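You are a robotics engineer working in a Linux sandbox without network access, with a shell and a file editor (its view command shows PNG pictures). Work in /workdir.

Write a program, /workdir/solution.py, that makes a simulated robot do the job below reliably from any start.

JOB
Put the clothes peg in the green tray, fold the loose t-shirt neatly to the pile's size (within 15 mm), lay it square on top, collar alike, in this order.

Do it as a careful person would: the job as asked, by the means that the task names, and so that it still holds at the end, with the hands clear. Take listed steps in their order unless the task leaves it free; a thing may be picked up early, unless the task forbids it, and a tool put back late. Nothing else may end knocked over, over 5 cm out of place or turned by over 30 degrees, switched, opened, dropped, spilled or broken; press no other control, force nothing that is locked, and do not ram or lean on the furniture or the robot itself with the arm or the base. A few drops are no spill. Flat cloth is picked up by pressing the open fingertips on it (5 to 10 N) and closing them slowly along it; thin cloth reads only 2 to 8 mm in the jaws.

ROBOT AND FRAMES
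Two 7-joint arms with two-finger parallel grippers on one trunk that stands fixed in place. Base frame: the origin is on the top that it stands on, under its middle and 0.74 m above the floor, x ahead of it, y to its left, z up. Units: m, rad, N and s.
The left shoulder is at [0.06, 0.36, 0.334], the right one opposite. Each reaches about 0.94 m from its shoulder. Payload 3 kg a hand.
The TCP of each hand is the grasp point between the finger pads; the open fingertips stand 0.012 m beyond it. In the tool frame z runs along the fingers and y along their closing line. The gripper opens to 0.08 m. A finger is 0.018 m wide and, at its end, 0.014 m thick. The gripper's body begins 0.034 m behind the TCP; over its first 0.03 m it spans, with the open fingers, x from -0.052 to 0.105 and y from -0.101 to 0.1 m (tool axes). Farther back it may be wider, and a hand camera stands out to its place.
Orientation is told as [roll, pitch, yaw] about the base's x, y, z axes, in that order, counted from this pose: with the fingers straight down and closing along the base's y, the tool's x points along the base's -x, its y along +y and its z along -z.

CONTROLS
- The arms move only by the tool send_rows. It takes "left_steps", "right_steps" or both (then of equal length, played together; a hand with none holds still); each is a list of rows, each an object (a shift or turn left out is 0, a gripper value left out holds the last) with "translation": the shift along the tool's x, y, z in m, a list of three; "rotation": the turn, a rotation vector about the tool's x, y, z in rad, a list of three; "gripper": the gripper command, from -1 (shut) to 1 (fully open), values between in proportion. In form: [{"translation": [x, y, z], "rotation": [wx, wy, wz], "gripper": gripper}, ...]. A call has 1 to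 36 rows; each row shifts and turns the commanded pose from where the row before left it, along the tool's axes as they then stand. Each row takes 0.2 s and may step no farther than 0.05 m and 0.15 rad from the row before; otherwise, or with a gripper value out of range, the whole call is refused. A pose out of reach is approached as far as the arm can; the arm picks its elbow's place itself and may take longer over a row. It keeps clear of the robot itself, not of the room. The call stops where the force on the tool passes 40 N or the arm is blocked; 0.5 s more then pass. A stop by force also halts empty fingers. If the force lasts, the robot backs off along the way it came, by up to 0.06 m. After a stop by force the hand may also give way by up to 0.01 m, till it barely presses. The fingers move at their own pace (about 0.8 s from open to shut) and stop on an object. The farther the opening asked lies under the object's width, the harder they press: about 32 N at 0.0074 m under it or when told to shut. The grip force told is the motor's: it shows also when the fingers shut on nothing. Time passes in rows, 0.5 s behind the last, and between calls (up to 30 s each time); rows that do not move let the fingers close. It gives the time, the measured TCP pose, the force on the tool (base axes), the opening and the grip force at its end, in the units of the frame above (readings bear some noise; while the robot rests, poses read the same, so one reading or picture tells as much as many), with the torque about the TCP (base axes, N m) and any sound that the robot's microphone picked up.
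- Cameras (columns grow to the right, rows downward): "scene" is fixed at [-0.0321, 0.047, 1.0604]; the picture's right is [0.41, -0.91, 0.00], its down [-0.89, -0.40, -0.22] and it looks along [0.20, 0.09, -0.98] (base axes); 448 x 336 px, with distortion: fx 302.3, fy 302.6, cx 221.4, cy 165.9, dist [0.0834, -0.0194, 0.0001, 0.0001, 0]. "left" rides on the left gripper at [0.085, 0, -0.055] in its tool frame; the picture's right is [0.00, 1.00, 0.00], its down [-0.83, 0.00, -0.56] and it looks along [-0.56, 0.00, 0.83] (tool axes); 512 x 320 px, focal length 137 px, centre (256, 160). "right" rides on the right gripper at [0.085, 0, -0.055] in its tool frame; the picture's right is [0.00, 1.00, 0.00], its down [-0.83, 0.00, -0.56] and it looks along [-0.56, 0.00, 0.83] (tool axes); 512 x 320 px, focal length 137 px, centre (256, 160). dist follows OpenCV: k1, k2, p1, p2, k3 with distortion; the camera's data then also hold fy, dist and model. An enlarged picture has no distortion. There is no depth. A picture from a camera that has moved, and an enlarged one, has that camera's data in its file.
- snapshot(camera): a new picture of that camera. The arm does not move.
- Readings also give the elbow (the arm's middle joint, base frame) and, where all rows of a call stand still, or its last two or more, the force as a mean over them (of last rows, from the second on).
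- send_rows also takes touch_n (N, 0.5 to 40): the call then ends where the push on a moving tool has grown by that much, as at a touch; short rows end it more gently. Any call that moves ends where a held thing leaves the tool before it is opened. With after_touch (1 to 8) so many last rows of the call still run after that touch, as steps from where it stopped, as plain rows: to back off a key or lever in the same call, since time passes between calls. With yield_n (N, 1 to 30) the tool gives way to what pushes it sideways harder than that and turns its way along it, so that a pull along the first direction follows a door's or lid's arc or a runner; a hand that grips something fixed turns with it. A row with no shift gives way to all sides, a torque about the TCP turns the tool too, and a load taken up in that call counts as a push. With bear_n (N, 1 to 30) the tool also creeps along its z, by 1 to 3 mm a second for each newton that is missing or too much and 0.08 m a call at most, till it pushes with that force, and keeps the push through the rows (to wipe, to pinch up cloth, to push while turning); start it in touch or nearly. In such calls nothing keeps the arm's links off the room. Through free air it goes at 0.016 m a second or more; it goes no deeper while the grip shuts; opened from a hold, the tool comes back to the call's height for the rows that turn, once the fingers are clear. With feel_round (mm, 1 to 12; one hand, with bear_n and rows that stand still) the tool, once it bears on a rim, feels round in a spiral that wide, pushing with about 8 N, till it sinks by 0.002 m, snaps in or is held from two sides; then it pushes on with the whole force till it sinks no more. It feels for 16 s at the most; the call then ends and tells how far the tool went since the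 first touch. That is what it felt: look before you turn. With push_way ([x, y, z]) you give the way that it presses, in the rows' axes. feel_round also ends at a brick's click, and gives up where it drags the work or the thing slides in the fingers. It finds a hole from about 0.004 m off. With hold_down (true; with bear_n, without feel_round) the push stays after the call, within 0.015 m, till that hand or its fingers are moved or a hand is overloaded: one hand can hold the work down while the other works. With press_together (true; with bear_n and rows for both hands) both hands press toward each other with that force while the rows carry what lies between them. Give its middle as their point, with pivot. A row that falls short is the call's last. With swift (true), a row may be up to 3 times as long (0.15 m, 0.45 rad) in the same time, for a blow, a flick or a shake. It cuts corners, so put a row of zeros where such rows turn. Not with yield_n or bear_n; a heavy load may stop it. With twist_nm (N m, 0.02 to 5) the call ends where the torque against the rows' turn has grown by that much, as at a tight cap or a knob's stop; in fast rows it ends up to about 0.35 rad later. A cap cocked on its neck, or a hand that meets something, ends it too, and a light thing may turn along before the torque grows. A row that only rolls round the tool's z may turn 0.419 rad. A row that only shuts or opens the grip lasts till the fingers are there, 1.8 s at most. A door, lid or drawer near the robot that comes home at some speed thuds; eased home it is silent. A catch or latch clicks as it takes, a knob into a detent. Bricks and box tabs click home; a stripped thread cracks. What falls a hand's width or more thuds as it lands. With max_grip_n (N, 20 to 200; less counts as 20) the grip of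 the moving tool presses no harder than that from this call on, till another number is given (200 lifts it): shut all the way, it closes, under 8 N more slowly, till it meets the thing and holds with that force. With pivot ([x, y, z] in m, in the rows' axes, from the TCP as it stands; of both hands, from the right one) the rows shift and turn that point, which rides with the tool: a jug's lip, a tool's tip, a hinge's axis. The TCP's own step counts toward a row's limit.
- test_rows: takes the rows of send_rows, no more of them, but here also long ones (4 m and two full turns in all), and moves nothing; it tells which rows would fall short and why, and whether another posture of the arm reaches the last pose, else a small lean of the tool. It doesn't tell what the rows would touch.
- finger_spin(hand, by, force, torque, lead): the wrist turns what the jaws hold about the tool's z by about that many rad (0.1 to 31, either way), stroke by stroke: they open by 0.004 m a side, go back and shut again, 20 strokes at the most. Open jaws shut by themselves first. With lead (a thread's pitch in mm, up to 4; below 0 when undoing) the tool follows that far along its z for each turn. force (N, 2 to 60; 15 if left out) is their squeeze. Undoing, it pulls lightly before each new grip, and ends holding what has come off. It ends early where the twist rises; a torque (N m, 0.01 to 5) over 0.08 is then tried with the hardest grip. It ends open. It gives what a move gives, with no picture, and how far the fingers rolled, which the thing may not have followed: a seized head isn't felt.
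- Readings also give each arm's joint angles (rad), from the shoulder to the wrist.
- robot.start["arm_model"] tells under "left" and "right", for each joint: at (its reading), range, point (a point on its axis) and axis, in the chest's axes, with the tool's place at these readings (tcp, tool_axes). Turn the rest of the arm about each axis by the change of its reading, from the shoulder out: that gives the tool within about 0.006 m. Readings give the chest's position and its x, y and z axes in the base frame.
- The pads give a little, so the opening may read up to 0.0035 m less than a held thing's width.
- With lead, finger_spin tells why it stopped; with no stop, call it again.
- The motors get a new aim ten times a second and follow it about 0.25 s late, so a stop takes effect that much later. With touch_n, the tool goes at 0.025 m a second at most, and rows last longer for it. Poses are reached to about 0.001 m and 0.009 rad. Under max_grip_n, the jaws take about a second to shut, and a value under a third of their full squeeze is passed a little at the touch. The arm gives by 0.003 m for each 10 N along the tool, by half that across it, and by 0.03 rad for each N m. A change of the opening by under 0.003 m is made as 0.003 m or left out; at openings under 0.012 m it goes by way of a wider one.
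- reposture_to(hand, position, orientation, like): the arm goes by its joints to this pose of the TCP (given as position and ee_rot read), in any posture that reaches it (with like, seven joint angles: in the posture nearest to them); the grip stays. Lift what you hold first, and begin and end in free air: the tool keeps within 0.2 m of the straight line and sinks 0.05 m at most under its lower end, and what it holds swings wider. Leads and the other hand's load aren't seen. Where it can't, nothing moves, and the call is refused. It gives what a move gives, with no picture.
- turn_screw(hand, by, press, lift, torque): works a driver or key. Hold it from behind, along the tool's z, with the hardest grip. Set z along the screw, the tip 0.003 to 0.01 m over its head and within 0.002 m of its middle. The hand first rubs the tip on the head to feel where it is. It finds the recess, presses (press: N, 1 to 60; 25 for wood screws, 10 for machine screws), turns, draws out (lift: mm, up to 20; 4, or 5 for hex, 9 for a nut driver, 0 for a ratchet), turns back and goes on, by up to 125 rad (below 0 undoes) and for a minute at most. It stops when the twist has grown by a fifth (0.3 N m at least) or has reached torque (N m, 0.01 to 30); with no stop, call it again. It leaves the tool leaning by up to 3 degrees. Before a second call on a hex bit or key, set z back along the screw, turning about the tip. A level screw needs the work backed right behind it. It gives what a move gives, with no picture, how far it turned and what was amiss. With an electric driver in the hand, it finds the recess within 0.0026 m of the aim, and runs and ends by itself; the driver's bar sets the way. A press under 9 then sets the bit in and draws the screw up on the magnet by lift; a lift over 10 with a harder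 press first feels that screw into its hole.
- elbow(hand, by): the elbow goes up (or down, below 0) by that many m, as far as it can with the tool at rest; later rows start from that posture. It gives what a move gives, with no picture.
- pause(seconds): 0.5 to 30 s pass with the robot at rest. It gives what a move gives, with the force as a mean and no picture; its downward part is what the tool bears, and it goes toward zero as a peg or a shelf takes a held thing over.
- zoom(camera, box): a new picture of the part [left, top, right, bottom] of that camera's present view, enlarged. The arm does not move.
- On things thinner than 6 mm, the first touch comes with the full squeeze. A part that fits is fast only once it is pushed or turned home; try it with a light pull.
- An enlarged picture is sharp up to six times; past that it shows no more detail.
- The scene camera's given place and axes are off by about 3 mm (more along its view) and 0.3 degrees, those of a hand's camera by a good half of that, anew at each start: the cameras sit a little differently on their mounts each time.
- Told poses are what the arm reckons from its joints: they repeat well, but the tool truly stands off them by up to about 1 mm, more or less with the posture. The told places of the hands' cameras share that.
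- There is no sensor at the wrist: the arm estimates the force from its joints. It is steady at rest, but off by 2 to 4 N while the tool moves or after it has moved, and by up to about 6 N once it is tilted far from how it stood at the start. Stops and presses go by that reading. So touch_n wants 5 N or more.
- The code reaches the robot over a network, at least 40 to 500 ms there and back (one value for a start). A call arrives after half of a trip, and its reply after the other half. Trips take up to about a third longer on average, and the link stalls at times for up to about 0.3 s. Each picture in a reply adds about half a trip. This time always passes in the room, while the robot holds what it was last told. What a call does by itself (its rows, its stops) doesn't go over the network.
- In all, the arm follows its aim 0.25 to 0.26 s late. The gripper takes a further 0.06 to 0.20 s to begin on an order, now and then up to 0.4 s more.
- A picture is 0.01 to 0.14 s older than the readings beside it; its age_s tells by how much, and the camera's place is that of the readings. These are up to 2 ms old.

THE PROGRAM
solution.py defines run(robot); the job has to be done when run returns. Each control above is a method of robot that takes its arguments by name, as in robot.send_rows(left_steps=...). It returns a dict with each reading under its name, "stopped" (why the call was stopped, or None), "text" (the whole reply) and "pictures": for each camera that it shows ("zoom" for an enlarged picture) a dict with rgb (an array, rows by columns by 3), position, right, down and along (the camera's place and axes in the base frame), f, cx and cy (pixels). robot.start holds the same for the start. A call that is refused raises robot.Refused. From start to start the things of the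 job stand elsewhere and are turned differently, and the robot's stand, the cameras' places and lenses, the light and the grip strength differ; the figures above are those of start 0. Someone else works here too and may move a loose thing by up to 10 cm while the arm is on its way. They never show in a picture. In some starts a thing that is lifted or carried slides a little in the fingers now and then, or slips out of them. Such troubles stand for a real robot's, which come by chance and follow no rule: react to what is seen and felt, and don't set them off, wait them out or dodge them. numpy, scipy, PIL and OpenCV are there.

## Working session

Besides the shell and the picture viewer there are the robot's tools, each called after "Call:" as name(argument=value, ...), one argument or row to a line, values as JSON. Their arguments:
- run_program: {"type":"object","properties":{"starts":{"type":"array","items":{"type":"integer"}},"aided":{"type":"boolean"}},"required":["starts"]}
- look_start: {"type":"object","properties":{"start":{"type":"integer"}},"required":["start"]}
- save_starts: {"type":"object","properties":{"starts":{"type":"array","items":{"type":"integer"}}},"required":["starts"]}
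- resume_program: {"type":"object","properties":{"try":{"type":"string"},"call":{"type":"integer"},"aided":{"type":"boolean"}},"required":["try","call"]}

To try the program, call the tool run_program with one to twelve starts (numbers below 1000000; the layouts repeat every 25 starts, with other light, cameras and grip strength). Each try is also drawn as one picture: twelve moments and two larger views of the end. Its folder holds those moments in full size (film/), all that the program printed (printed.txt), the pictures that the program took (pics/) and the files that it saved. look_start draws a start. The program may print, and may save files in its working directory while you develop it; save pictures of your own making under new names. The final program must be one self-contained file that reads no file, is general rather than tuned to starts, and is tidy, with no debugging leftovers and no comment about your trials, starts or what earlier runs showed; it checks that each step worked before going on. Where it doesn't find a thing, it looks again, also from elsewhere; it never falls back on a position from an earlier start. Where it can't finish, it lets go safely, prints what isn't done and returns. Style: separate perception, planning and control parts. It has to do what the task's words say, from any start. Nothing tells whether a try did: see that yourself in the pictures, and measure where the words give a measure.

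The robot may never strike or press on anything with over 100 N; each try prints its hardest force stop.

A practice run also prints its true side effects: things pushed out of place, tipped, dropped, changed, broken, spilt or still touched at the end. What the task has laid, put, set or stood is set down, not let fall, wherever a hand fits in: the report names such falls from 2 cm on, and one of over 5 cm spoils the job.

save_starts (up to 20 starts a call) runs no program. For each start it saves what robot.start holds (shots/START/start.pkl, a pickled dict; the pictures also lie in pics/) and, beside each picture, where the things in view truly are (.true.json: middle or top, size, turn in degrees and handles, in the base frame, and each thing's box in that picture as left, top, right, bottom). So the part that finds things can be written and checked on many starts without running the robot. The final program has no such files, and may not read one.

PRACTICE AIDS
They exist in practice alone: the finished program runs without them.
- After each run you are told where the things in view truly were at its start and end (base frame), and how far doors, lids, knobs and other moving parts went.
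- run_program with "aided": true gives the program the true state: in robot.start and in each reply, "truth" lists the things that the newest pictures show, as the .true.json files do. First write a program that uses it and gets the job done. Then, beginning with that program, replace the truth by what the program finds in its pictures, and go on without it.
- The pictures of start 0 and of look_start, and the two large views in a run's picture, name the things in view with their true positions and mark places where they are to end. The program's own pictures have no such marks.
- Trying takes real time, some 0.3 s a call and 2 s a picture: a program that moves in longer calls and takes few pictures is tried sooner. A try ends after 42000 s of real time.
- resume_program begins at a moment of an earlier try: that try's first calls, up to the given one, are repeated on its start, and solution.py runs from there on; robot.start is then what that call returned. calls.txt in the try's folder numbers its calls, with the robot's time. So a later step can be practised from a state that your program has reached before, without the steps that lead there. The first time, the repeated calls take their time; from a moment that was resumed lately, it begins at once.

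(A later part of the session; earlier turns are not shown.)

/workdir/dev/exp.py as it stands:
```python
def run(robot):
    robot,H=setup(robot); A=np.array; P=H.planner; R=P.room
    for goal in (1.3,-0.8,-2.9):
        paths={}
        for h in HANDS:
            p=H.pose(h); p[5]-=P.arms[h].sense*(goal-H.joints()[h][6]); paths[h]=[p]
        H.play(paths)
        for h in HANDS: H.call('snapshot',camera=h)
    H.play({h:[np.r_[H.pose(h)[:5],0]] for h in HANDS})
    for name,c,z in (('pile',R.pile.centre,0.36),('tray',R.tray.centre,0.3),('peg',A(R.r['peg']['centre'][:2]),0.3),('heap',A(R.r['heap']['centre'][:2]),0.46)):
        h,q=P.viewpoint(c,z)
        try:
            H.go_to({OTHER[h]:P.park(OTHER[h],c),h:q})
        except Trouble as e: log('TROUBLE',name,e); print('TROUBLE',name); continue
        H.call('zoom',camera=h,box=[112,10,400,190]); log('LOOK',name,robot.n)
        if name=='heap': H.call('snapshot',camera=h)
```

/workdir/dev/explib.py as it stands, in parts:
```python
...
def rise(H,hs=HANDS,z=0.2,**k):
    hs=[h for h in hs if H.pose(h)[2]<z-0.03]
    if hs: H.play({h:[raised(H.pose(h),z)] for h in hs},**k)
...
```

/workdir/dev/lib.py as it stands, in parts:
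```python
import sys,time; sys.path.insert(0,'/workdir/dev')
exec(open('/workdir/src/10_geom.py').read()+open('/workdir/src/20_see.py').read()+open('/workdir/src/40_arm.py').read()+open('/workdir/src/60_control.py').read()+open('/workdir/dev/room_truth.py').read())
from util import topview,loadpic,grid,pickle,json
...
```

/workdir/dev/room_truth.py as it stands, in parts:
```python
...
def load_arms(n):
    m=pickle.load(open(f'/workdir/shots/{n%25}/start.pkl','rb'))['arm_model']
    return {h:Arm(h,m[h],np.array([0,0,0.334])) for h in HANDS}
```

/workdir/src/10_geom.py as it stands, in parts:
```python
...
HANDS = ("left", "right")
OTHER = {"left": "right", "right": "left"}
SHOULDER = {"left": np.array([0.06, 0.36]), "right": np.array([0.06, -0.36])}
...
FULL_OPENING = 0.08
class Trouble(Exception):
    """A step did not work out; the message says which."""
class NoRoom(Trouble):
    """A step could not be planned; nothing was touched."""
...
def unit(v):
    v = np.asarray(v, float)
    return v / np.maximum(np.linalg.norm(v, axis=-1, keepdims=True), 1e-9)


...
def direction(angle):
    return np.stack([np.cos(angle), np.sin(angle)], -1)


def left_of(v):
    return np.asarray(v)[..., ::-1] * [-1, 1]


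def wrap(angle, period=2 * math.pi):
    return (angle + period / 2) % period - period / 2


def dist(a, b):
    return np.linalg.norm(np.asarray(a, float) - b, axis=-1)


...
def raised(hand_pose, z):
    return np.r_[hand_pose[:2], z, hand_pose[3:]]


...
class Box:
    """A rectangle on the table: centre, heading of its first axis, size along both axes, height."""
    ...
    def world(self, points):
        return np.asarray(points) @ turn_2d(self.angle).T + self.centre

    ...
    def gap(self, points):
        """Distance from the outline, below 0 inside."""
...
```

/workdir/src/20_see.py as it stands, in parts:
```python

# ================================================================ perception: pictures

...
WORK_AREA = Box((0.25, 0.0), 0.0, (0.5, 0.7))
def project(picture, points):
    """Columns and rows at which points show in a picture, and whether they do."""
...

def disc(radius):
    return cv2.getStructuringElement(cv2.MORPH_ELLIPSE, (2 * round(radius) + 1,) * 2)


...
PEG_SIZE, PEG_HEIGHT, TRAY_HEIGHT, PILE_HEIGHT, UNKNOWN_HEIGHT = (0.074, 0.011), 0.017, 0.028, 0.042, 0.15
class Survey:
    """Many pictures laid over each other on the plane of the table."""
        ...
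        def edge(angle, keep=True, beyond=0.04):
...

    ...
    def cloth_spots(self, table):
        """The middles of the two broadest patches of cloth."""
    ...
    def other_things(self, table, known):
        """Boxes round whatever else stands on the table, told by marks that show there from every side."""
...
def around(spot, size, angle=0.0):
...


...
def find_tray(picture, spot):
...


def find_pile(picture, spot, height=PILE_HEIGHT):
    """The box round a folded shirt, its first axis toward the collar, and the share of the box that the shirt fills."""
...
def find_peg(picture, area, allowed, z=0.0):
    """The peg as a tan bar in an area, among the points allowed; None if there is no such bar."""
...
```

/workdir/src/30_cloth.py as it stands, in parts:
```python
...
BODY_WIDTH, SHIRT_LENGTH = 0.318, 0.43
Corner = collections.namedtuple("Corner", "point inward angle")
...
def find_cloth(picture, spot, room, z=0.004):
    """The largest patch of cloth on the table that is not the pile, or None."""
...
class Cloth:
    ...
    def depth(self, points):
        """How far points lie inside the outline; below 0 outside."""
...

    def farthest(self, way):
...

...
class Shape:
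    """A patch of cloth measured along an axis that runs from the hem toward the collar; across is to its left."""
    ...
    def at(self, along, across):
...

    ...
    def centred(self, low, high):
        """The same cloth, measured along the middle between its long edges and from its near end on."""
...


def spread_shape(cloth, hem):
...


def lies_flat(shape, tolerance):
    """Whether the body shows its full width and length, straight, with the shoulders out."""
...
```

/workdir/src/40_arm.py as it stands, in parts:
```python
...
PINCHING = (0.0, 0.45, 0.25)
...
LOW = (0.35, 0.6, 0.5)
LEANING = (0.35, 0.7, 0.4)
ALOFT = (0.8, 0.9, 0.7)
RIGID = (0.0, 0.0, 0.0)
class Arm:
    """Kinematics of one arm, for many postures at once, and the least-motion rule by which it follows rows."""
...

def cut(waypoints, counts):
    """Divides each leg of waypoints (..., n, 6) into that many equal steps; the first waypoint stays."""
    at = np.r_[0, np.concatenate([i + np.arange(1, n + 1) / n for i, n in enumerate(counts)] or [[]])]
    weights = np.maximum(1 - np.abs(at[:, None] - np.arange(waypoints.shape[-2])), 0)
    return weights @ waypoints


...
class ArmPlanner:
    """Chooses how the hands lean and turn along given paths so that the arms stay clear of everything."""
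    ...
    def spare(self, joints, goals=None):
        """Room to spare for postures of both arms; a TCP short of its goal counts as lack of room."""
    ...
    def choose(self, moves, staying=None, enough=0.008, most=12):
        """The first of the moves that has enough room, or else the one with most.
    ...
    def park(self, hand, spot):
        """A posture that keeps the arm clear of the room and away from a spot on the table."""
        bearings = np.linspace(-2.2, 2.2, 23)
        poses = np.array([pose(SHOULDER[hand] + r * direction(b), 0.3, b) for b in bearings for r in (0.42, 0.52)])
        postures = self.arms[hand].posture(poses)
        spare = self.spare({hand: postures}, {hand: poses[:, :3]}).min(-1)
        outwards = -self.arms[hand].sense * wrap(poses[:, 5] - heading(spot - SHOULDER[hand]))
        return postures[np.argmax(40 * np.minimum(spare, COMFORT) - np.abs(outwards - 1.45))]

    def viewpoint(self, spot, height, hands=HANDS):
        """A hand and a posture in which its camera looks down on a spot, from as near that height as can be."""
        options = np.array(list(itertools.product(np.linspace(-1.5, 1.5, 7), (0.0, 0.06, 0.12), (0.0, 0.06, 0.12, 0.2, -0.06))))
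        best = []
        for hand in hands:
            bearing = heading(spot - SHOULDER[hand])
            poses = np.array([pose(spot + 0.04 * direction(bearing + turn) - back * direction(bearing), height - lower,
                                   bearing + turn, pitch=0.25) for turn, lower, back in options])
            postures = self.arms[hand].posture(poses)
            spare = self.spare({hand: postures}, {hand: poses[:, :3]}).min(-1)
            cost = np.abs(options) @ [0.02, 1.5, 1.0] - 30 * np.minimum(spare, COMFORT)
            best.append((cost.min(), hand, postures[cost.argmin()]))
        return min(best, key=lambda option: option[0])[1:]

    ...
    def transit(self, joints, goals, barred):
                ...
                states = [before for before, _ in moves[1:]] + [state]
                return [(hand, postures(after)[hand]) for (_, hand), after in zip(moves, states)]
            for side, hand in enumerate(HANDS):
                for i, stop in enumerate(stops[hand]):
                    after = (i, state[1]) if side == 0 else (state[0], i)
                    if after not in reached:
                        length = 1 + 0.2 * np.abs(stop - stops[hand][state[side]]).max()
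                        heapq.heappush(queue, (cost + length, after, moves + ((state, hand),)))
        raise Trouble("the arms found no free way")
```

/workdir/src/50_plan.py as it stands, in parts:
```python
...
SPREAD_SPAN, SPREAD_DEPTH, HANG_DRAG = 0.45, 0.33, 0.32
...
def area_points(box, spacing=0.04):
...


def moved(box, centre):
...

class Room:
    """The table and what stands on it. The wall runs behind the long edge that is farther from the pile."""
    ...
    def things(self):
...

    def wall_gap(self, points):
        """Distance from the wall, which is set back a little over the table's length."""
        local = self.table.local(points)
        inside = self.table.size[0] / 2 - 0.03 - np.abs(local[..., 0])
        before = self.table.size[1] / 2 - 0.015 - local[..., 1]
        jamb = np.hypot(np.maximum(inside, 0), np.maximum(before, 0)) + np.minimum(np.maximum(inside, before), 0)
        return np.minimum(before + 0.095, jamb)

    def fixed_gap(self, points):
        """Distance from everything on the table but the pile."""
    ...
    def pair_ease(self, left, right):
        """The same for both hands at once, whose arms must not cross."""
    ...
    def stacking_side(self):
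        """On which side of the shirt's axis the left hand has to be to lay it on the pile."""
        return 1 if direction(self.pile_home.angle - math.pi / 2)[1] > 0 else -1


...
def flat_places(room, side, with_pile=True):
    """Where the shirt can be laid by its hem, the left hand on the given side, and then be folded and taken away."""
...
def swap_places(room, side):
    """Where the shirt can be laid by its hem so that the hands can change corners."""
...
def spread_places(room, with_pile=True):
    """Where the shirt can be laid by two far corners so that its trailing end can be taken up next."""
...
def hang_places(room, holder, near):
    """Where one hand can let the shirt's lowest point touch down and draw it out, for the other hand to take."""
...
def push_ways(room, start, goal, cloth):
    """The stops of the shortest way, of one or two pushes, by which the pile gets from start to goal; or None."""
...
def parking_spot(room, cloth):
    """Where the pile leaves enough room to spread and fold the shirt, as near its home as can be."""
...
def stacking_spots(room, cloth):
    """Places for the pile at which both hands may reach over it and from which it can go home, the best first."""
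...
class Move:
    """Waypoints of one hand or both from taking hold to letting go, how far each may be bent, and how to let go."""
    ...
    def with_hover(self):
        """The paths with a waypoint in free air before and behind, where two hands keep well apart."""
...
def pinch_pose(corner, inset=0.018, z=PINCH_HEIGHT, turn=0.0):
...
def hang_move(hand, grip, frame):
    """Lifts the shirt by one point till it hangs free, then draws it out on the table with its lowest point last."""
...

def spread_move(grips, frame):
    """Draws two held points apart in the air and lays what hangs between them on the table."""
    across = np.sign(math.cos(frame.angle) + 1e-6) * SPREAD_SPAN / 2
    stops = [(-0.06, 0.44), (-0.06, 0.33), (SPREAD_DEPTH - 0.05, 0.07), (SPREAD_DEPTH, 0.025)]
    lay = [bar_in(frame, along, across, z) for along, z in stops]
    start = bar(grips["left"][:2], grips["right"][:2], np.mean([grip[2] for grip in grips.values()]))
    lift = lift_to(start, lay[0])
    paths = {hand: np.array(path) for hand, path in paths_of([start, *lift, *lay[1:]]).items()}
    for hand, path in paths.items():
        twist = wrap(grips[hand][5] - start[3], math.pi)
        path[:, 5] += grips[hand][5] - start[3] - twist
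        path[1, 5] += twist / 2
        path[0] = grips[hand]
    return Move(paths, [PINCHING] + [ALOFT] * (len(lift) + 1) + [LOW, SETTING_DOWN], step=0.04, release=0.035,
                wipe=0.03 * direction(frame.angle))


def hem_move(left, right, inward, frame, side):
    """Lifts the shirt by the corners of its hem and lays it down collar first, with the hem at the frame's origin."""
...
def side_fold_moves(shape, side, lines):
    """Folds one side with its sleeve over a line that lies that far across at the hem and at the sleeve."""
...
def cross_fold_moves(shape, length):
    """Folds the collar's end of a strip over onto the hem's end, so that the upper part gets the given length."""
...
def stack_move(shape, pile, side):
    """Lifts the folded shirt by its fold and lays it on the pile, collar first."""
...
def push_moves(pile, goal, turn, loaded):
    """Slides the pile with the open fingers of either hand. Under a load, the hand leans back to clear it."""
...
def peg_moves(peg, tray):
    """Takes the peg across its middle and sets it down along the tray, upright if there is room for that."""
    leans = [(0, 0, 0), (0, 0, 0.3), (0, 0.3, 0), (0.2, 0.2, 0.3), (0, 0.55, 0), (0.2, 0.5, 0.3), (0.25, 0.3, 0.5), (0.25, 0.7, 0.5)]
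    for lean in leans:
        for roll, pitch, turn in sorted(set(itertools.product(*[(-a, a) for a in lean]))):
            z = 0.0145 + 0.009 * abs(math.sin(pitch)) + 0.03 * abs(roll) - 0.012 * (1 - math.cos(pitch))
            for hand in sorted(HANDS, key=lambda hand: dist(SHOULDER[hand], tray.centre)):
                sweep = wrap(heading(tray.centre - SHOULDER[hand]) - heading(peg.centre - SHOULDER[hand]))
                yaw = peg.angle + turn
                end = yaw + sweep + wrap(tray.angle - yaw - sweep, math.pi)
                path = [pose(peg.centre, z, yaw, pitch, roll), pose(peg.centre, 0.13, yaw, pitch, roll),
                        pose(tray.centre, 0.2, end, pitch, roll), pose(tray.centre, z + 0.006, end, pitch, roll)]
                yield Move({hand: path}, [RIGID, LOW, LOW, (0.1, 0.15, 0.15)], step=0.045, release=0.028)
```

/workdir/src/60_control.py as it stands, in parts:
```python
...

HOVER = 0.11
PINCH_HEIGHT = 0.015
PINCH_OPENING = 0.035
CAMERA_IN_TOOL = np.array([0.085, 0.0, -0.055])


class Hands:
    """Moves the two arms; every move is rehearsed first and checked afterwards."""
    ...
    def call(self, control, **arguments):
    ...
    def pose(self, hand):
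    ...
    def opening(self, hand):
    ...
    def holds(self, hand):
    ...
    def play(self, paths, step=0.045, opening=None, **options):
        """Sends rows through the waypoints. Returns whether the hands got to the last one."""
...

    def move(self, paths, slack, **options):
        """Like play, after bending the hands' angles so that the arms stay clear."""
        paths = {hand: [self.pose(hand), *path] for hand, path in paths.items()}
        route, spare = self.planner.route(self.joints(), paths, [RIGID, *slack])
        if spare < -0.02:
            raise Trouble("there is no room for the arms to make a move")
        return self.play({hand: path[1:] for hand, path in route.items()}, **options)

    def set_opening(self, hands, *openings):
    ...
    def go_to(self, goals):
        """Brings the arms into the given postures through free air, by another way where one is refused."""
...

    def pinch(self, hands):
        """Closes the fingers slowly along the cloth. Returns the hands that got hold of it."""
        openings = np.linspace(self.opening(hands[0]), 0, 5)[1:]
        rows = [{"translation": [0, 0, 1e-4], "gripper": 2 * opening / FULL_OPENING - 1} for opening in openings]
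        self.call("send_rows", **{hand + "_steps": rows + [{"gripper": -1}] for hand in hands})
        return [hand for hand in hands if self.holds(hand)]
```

```bash
cd /workdir && python - <<'EOF'
import pickle
S=pickle.load(open('shots/0/start.pkl','rb')); print([k for k in S]); print(S['pictures'].keys(), [k for k in S['pictures']['left']], S['chest position'])
p='/workdir/src/60_control.py'; s=open(p).read()
s=s.replace('''HOVER = 0.11
PINCH_HEIGHT = 0.015
PINCH_OPENING = 0.035
CAMERA_IN_TOOL = np.array([0.085, 0.0, -0.055])
''','''PINCH_OPENING, CLEAR_HEIGHT = 0.026, 0.2
''')
i=s.index('    def pinch(self, hands):')
s=s[:i]+'''    def rise(self, hands=HANDS):
        low = [hand for hand in hands if self.pose(hand)[2] < CLEAR_HEIGHT - 0.03]
        if low:
            self.move({hand: [raised(self.pose(hand), CLEAR_HEIGHT)] for hand in low}, [LOW], least=-1.0)

    def picture(self, hand, spot, radius):
        """A sharp picture of a round part of the table from where the hand is."""
        wide = self.call("snapshot", camera=hand)["pictures"][hand]
        box = window(wide, spot, radius)
        return self.call("zoom", camera=hand, box=box)["pictures"]["zoom"] if box else wide

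    def look(self, spot, radius, holder=None):
        """Brings a free hand over a spot, the other one out of the way unless it is the holder, and takes a picture."""
        free = [hand for hand in HANDS if hand != holder]
        staying = self.joints([holder] if holder else [])
        hand, posture = self.planner.viewpoint(spot, min(0.03 + 1.45 * radius, 0.48), free, staying)
        self.rise(free)
        self.go_to({**{other: self.planner.park(other, spot) for other in free}, hand: posture})
        return self.picture(hand, spot, radius)

    def hover(self, route, idle):
        """Brings the hands to the first waypoints of a route and the idle arms to their postures."""
        self.rise(list(route) + [hand for hand in idle if not self.holds(hand)])
        self.go_to({**idle, **{hand: self.planner.arms[hand].posture(path[0]) for hand, path in route.items()}})
        for hand, path in route.items():
            path[:, 5] += 2 * math.pi * round((self.pose(hand)[5] - path[0, 5]) / (2 * math.pi))

    def descend(self, goals, opening, **options):
        return (self.play({hand: [raised(goal, goal[2] + 0.04)] for hand, goal in goals.items()}, opening=opening)
                and self.play({hand: [goal] for hand, goal in goals.items()}, step=0.015, **options))

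    def shut(self, hands):
        """Closes the fingers slowly. Returns the hands that hold nothing."""
        openings = np.linspace(self.opening(hands[0]), 0, 5)[1:]
        rows = [{"translation": [0, 0, 1e-4], "gripper": 2 * opening / FULL_OPENING - 1} for opening in openings]
        self.call("send_rows", **{hand + "_steps": rows + [{"gripper": -1}] for hand in hands})
        return [hand for hand in hands if not self.holds(hand)]

    def pinch(self, route):
        """Presses the open fingertips on the cloth at the route's second waypoints and closes them along it."""
        goals = {hand: raised(path[1], path[1, 2] + tip_rise(path[1, 4])) for hand, path in route.items()}
        if not self.descend(goals, PINCH_OPENING):
            raise Trouble("the fingers did not get down to the shirt")
        empty = self.shut(list(goals))
        if empty:
            self.play({hand: [raised(goals[hand], goals[hand][2] + 0.012)] for hand in empty})
            self.set_opening(empty, 0.042)
            self.play({hand: [raised(goals[hand], goals[hand][2] - 0.002)] for hand in empty}, step=0.008)
            if self.shut(empty):
                raise Trouble("the fingers got no hold of the shirt")

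    def carry(self, paths, slack, step):
        if not self.move(paths, slack, step=step) or not all(self.holds(hand) for hand in paths):
            raise Trouble("what was carried did not get to its place")

    def let_go(self, move, route):
        """Opens a little, slides the fingers off what they held and lifts them to the route's last waypoints."""
        self.set_opening(list(route), move.release)
        wipe = np.r_[move.wipe, 0, 0, 0, 0]
        if wipe.any():
            self.play({hand: [self.pose(hand) + wipe] for hand in route}, step=0.015)
        self.play({hand: [raised(self.pose(hand), self.pose(hand)[2] + 0.04), path[-1] + wipe] for hand, path in route.items()})

    def handle(self, moves, keep=False, **choice):
        """Makes one of the moves with the cloth, and lets go unless the cloth is to be kept. Returns the route."""
        move, route, idle = self.planner.choose(moves, **choice)
        self.hover(route, idle)
        self.pinch(route)
        if len(move.slack) > 1:
            self.carry({hand: path[2:-1] for hand, path in route.items()}, move.slack[1:], move.step)
        if not keep:
            self.let_go(move, route)
        return route

    def lay_held(self, move):
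        """Goes on with a move whose hold has been taken already, and lets go."""
        paths, slack = move.with_hover()
        paths = {hand: path[1:] for hand, path in paths.items()}
        route, _ = self.planner.route(self.joints(), paths, [RIGID, *slack[2:]])
        self.carry({hand: path[1:-1] for hand, path in route.items()}, move.slack[1:], move.step)
        self.let_go(move, route)

    def push(self, moves):
        _, route, idle = self.planner.choose(moves)
        self.hover(route, idle)
        if self.descend({hand: path[1] for hand, path in route.items()}, 0.075, touch_n=12):
            self.play({hand: path[2:-1] for hand, path in route.items()}, step=0.02)
        self.rise()

    def set_down(self, spot):
        """Lowers whatever the hands still hold, near a spot if it hangs high, then opens and lifts them."""
        holders = [hand for hand in HANDS if self.holds(hand)]
        for hand in HANDS:
            if hand not in holders:
                self.set_opening([hand], 0.035)
                self.rise([hand])
        high = [hand for hand in holders if self.pose(hand)[2] > 0.06]
        try:
            if len(high) == 1 and self.pose(high[0])[2] > 0.16:
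                self.go_to({OTHER[high[0]]: self.planner.park(OTHER[high[0]], spot)})
                now = self.pose(high[0])
                self.move({high[0]: [pose(spot, now[2], now[5]), pose(spot, 0.1, now[5])]}, [ALOFT, ALOFT])
            if high:
                self.move({hand: [pose(self.pose(hand)[:2], self.planner.room.level(self.pose(hand)[:2]) + 0.035,
                                       self.pose(hand)[5])] for hand in high}, [LEANING])
        except NoRoom:
            pass
        if holders:
            self.set_opening(holders, 0.035)
        self.rise()
'''
s=s.replace('''    def move(self, paths, slack, **options):''','''    def move(self, paths, slack, least=-0.02, **options):''')
s=s.replace('''        if spare < -0.02:
            raise Trouble("there is no room for the arms to make a move")''','''        if spare < least:
            raise NoRoom("there is no room for the arms to make a move")''')
s=s.replace('raise Trouble("the arms found no free way")','raise NoRoom("the arms found no free way")')
open(p,'w').write(s)

p='/workdir/src/40_arm.py'; s=open(p).read()
s=s.replace('raise Trouble("the arms found no free way")','raise NoRoom("the arms found no free way")')
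s=s.replace("def viewpoint(self, spot, height, hands=HANDS):","def viewpoint(self, spot, height, hands, staying):")
s=s.replace("""            spare = self.spare({hand: postures}, {hand: poses[:, :3]}).min(-1)
            cost = np.abs(options)""","""            spare = self.spare({**staying, hand: postures}, {hand: poses[:, :3]}).min(-1)
            cost = np.abs(options)""")
s=s.replace('''def cut(waypoints''','''def tip_rise(pitch):
    """How much higher a leaning hand has to be for its fingertips to stand as low as an upright one's."""
    return 0.009 * abs(math.sin(pitch)) - 0.012 * (1 - math.cos(pitch))


def cut(waypoints''')
open(p,'w').write(s)

p='/workdir/src/20_see.py'; s=open(p).read()
s=s.replace('''def disc(radius):''','''def window(picture, spot, radius):
    """The part of a picture that shows a round area of the table, as left, top, right and bottom; or None."""
    rim = spot + radius * direction(np.linspace(0, 2 * math.pi, 60))[:, None] * np.linspace(0, 1, 12)[:, None]
    columns, rows, valid = project(picture, np.insert(rim, 2, 0.0, axis=-1))
    if valid.sum() < 100:
        return None
    return [int(columns[valid].min()), int(rows[valid].min()), int(columns[valid].max()) + 1, int(rows[valid].max()) + 1]


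def disc(radius):''')
open(p,'w').write(s)

p='/workdir/src/50_plan.py'; s=open(p).read()
s=s.replace("z = 0.0145 + 0.009 * abs(math.sin(pitch)) + 0.03 * abs(roll) - 0.012 * (1 - math.cos(pitch))","z = 0.0145 + tip_rise(pitch) + 0.03 * abs(roll)")
s=s.replace("def spread_move(grips, frame):","def spread_move(grips, span, frame):").replace("+ 1e-6) * SPREAD_SPAN / 2\n    stops","+ 1e-6) * min(span, SPREAD_SPAN) / 2\n    stops")
s=s.replace('''    def wall_gap(self, points):''','''    def level(self, point):
        return max([thing.height for thing in self.things() if thing.gap(point) < 0.02], default=0.0)

    def wall_gap(self, points):''')
open(p,'w').write(s)
EOF
cat > src/70_job.py <<'EOF'


# ================================================================ the job

class Job:
    def __init__(self, robot):
        chest = np.array(robot.start["chest position"])
        self.planner = ArmPlanner({hand: Arm(hand, robot.start["arm_model"][hand], chest) for hand in HANDS}, None)
        self.robot, self.hands = robot, Hands(robot, self.planner)
        self.undone = ["put the peg in the tray", "fold the t-shirt", "lay it on the pile"]
        self.shirt_spot = self.work_spot = None

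    @property
    def room(self):
        return self.planner.room

    def do(self):
        self.survey()
        self.put_peg_in_tray()
        del self.undone[0]
        self.make_room()
        package = self.fold_shirt()
        del self.undone[0]
        self.stack(package)
        del self.undone[0]

    def attempt(self, step, *arguments):
        """Runs a step. If it goes wrong, sets down what is held and returns None."""
        try:
            return step(*arguments)
        except Trouble:
            self.hands.set_down(self.work_spot)
            return None

    # ---------------------------------------------------------------- finding things

    def look_round(self):
        """Pictures to all sides, taken by rolling the wrists where they are."""
        pictures = []
        for roll in (1.3, -0.8, -2.9, -0.8):
            self.hands.play({hand: [self.hands.pose(hand) - [0, 0, 0, 0, 0, self.planner.arms[hand].sense * (roll - joints[6])]]
                             for hand, joints in self.hands.joints().items()})
            if len(pictures) < 6:
                pictures += [self.hands.call("snapshot", camera=hand)["pictures"][hand] for hand in HANDS]
        return pictures

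    def search_spots(self):
        """Places from which the table in reach can be searched."""
        spots = area_points(Box(self.room.table.centre, self.room.table.angle, self.room.table.size - 0.4), 0.3)
        spots = spots[np.max([self.room.ease(hand, spots) for hand in HANDS], 0) > -0.05]
        return list(spots[np.argsort(dist(spots, (0.35, 0.0)))])

    def survey(self):
        pictures = list(self.robot.start["pictures"].values()) + self.look_round()
        further = None
        while True:
            survey = Survey(pictures)
            table = survey.table()
            tray_spot, spots = survey.tray_spot(table), survey.cloth_spots(table)
            rough = Box(np.mean(spots or [WORK_AREA.centre], 0), 0.0, (0.2, 0.2), PILE_HEIGHT)
            self.planner.room = Room(table, rough, rough, [])
            if tray_spot is not None and len(spots) == 2 and self.identify(table, tray_spot, spots, pictures):
                return
            further = self.search_spots() if further is None else further
            if not further:
                raise Trouble("the tray, the pile and the loose t-shirt were not all found")
            pictures.append(self.hands.look(further.pop(0), 0.4))

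    def identify(self, table, tray_spot, spots, pictures):
        """Looks closely at the tray and at the two patches of cloth, of which the squarer one is the pile."""
        pictures += [self.hands.look(spot, 0.26) for spot in (*spots, tray_spot)]
        tray = find_tray(pictures[-1], tray_spot)
        boxes = [find_pile(picture, spot) for picture, spot in zip(pictures[-3:], spots)]
        which = int(boxes[1][1] > boxes[0][1])
        pile, fill = boxes[which]
        if tray is None or fill < 0.83:
            return False
        self.shirt_spot = spots[1 - which]
        known = [(tray.centre, 0.09), (pile.centre, 0.17), (self.shirt_spot, 0.17)]
        self.planner.room = Room(table, pile, tray, Survey(pictures).other_things(table, known))
        self.work_spot = spread_places(self.room, False).best()[0][0].world([0.16, 0])
        return True

    def see_shirt(self, radius=0.31, z=0.004):
        """The loose shirt, whole if that can be."""
        cloth, spots = None, [self.shirt_spot, *self.search_spots()]
        for tries in range(len(spots)):
            spot = cloth.centre if cloth else spots[tries]
            cloth = find_cloth(self.hands.look(spot, radius + 0.04 * tries), spot, self.room, z)
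            if cloth and (cloth.whole or tries >= 2):
                self.shirt_spot = cloth.centre
                return cloth
        raise Trouble("the loose t-shirt was not found")

    def see_pile(self, spot, height=PILE_HEIGHT):
        """Finds the pile again, whose size and whose collar's end are known."""
        old = self.room.pile
        for radius in (0.22, 0.3, 0.36):
            box, fill = find_pile(self.hands.look(spot, radius), spot, height)
            if fill > 0.75:
                self.room.pile = Box(box.centre, old.angle + wrap(box.angle - old.angle, math.pi / 2), old.size, old.height)
                return box
        raise Trouble("the pile was not found again")

    # ---------------------------------------------------------------- the peg

    def peg_in(self, picture, spot, size):
        free = lambda points: (np.minimum(self.room.fixed_gap(points), self.room.pile.gap(points)) > 0.005) & (
            self.room.table.gap(points) < -0.01)
        return find_peg(picture, around(spot, size), free)

    def peg_is_in_tray(self):
        picture = self.hands.look(self.room.tray.centre, 0.17)
        tray = self.room.tray = find_tray(picture, self.room.tray.centre) or self.room.tray
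        peg = find_peg(picture, around(tray.centre, 0.25), lambda points: tray.gap(points) < -0.01, 0.004)
        return peg is not None and tray.gap(peg.corners()).max() < 0.004

    def put_peg_in_tray(self):
        for spot in 2 * [self.shirt_spot, self.work_spot, *self.search_spots()]:
            peg = self.peg_in(self.hands.look(spot, 0.36), spot, 0.75)
            if peg and self.attempt(self.carry_peg, peg) and self.peg_is_in_tray():
                return
        if not self.peg_is_in_tray():
            raise Trouble("the peg was not found or could not be moved")

    def carry_peg(self, peg):
        hands = self.hands
        for _ in range(4):
            move, route, idle = self.planner.choose(peg_moves(peg, self.room.tray), enough=0.004, most=60)
            (hand, path), aimed = next(iter(route.items())), peg
            hands.hover(route, idle)
            peg = self.peg_in(hands.picture(hand, aimed.centre, 0.15), aimed.centre, 0.32)
            if peg is None:
                return False
            if dist(peg.centre, aimed.centre) < 0.012 and abs(wrap(peg.angle - aimed.angle, math.pi)) < 0.2:
                break
        path[:3, :2] += peg.centre - aimed.centre
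        if not hands.descend({hand: path[1]}, 0.034, touch_n=12) or hands.shut([hand]) or hands.opening(hand) > 0.025:
            hands.set_opening([hand], 0.04)
            raise Trouble("the fingers got no hold of the peg")
        hands.carry({hand: path[2:4]}, [RIGID, LOW], move.step)
        old = self.room.tray
        self.room.tray = find_tray(hands.picture(hand, old.centre, 0.2), old.centre) or old
        path[3:, :2] += self.room.tray.centre - old.centre
        path[3:, 5] += wrap(self.room.tray.angle - old.angle, math.pi)
        hands.carry({hand: [raised(path[4], path[4, 2] + 0.04)]}, [RIGID], move.step)
        hands.play({hand: [path[4]]}, step=0.01, touch_n=6)
        hands.let_go(move, route)
        return True

    # ---------------------------------------------------------------- the pile

    def slide_pile(self, goal, cloth, load=0.0):
        """Pushes the pile to a place, looking after each push. Returns whether it is there."""
        for _ in range(6):
            pile = self.room.pile
            stops = dist(pile.centre, goal) > 0.015 and push_ways(self.room, pile.centre, goal, cloth)
            if not stops:
                break
            most = 1.5 * dist(pile.centre, stops[0])
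            self.hands.push(push_moves(pile, stops[0], np.clip(wrap(self.room.pile_home.angle - pile.angle), -most, most), load > 0))
            self.see_pile(stops[0], PILE_HEIGHT + load)
        return dist(self.room.pile.centre, goal) < 0.03

    def make_room(self):
        cloth = self.see_shirt(0.26)
        outside = lambda points: -cloth.depth(points)
        self.slide_pile(parking_spot(self.room, outside), outside)

    # ---------------------------------------------------------------- spreading the shirt

    def hang_and_spread(self, cloth, tries):
        """Lets the shirt hang from a corner, takes its lowest point with the other hand and lays it out between them."""
        spread, _ = spread_places(self.room).best()[0]
        order = sorted(HANDS, key=lambda hand: -dist(SHOULDER[hand], self.room.pile_home.centre))
        frames = {hand: hang_places(self.room, hand, spread.centre).best()[0][0] for hand in order}
        corners = sorted(cloth.corners(2.7), key=lambda corner: 0.02 * corner.angle - dist(corner.point, cloth.centre))
        corners = corners[tries // 2 % len(corners):] + corners
        turns = (0.0, math.pi / 2)[::1 if tries % 2 == 0 else -1]
        moves = (hang_move(hand, pinch_pose(corner, turn=turn), frames[hand]) for corner in corners for hand in order
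                 for turn in turns if self.room.ease(hand, corner.point) > -0.06)
        holder, = self.hands.handle(moves, keep=True, enough=0.0)
        frame, taker = frames[holder], OTHER[holder]
        spot = frame.world([0.06, 0])
        tail = find_cloth(self.hands.look(spot, 0.19, holder), spot, self.room)
        if tail is None:
            raise Trouble("the t-shirt did not hang from the hand")
        held = self.hands.pose(holder)
        tip = tail_corner(tail, direction(frame.angle))
        moves = [Move({taker: [pinch_pose(tip, 0.014, turn=turn)]}, [PINCHING]) for turn in (0.0, math.pi / 2)]
        self.hands.handle(moves, keep=True, staying=self.hands.joints([holder]))
        span = dist(tip.point, held[:2]) + held[2] - 0.03
        move = spread_move({hand: self.hands.pose(hand) for hand in HANDS}, span, spread)
        self.hands.lay_held(move)
        self.shirt_spot = spread.world([0.2, 0])
        return [path[-1, :2] for path in move.paths.values()]

    def spread_by(self, corners):
        """Takes two corners of the lying shirt and lays it out between them."""
        places = spread_places(self.room).best(3)
        span = dist(corners[0].point, corners[1].point) + 0.02
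        pairs = sorted(itertools.permutations(corners), key=lambda two: -self.room.pair_ease(two[0].point, two[1].point))
        self.hands.handle(spread_move({hand: pinch_pose(corner, 0.014, turn=turn) for hand, corner in zip(HANDS, pairs[0])},
                                      span, frame) for turn in (0.0, math.pi / 2) for frame, _ in places)
        self.shirt_spot = places[0][0].world([0.2, 0])
        return True

    def lay_by_hem(self, hem, face_up):
        """Lays the shirt face down by its hem where it can be folded, or else where the hands can change corners."""
        inward, options = unit(left_of(hem[1] - hem[0])), []
        for (left, right), side in ((hem, 1), (hem[::-1], -1)):
            side = -side if face_up else side
            ease = self.room.pair_ease(left + 0.015 * unit(right - left), right + 0.015 * unit(left - right))
            options += [(min(ease + 0.03, margin), left, right, frame, side) for frame, margin in flat_places(self.room, side).best(3)]
        options = sorted([option for option in options if option[0] > -0.012], key=lambda option: -round(option[0], 2))
        final = bool(options)
        if not final:
            left, right = max((hem, hem[::-1]), key=lambda two: self.room.pair_ease(*two))
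            options = sorted([(margin, left, right, frame, side) for side in (1, -1)
                              for frame, margin in swap_places(self.room, side).best(2)], key=lambda option: -option[0])
        route = self.hands.handle(hem_move(left, right, inward, frame, side) for _, left, right, frame, side in options)
        self.shirt_spot = np.mean([path[[-5, -2], :2] for path in route.values()], (0, 1))
        return "laid" if final else "turned"

    def lay_flat(self):
        """Works the shirt till it lies flat and face down. Returns its shape."""
        state, hangs, by_hem, held = None, 0, 0, None
        for _ in range(16):
            cloth = self.see_shirt()
            hem = cloth.hem()
            if hem and state == "laid" and not cloth.shows_print:
                shape = spread_shape(cloth, hem)
                if lies_flat(shape, 0.012):
                    return shape
            if hem and by_hem < 4:
                by_hem, held = by_hem + 1, None
                state = self.attempt(self.lay_by_hem, hem, cloth.shows_print)
            elif held:
                state, held = self.attempt(self.spread_by, sleeve_tips(cloth, held)), None
            else:
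                state, hangs, by_hem, held = None, hangs + 1, 0, self.attempt(self.hang_and_spread, cloth, hangs)
        raise Trouble("the t-shirt could not be laid flat")

    # ---------------------------------------------------------------- folding and stacking

    def fold_shirt(self):
        length, width = self.room.pile.size
        shape = self.lay_flat()
        half = width / 2 - 0.002
        self.hands.handle(side_fold_moves(shape, 1, (half, half - 0.003)))
        shape = Shape(self.see_shirt(0.29), shape.frame.centre, shape.frame.angle)
        lines = [np.clip(shape.edge(1, *part).mean() - width + extra, -half - 0.012, -half + 0.012)
                 for part, extra in (((0.03, 0.15), 0.002), ((0.27, 0.36), 0.005))]
        self.hands.handle(side_fold_moves(shape, -1, lines))
        self.shirt_spot = shape.at(SHIRT_LENGTH / 2, 0)
        shape = Shape(self.see_shirt(0.26, 0.008), shape.frame.centre, shape.frame.angle).centred(0.03, 0.36)
        self.hands.handle(cross_fold_moves(shape, length + 0.004))
        self.shirt_spot = shape.at(0.09, 0)
        return Shape(self.see_shirt(0.2, 0.012), shape.frame.centre, shape.frame.angle).centred(0.04, 0.18)

    def stack(self, package):
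        outside, side = lambda points: -package.cloth.depth(points), self.room.stacking_side()
        parked, best = self.room.pile, (-1.0, None)
        for spot in itertools.islice(stacking_spots(self.room, outside), 25):
            self.room.pile = moved(parked, spot)
            best = max(best, (self.planner.route({}, *stack_move(package, self.room.pile, side).with_hover())[1], tuple(spot)))
            if best[0] > 0.008:
                break
        self.room.pile = parked
        self.slide_pile(np.array(best[1]), outside)
        self.hands.handle([stack_move(package, self.room.pile, side)])
        self.see_pile(self.room.pile.centre, PILE_HEIGHT + 0.03)
        if dist(self.room.pile.centre, self.room.pile_home.centre) > 0.03:
            self.slide_pile(self.room.pile_home.centre, no_cloth, 0.03)

    def finish(self):
        if self.room:
            self.hands.set_down(self.work_spot)


def run(robot):
    job = Job(robot)
    try:
        job.do()
    except (Trouble, robot.Refused) as trouble:
        print(f"Not done: {', '.join(job.undone)} ({trouble}).")
    job.finish()
EOF
cat >> src/30_cloth.py <<'EOF'


def tail_corner(cloth, drawn):
    """The last tip of cloth that has been drawn out in a direction."""
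    tip = cloth.farthest(-drawn)
    corners = [corner for corner in cloth.corners(2.3) if (corner.point - tip) @ drawn < 0.025]
    return min(corners, key=lambda corner: corner.angle * 0.02 + corner.point @ drawn, default=Corner(tip, drawn, math.pi))


def sleeve_tips(cloth, held):
    """For a shirt that was laid down by two points across its body: the deepest corner and the held one far from it."""
    corners = cloth.corners(2.7)
    down = unit(left_of(held[1] - held[0]))
    down = down * np.sign((cloth.centre - held[0]) @ down)
    anchor = max(held, key=lambda point: dist(point, cloth.farthest(down)))
    way = down + 0.8 * unit(sum(held) - 2 * anchor)
    near = min(corners, key=lambda corner: dist(corner.point, anchor) + 0.01 * corner.angle)
    deep = [corner for corner in corners if (corner.point - anchor) @ down > 0.12] or corners
    return near, max(deep, key=lambda corner: corner.point @ way - 0.02 * corner.angle)
EOF
```

```text
['stopped', 'text', 'time_s', 'left_position', 'left_ee_rot', 'left_force', 'left_wrist_torque', 'left_gripper_width', 'left_grasp_force', 'left_joint angles', 'left_elbow', 'right_position', 'right_ee_rot', 'right_force', 'right_wrist_torque', 'right_gripper_width', 'right_grasp_force', 'right_joint angles', 'right_elbow', 'chest position', 'chest axes', 'pictures', 'arm_model']
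dict_keys(['scene', 'right', 'left']) ['position', 'right', 'down', 'along', 'f', 'cx', 'cy', 'age_s', 'rgb'] [0.0001, -0.0, 0.334]
```

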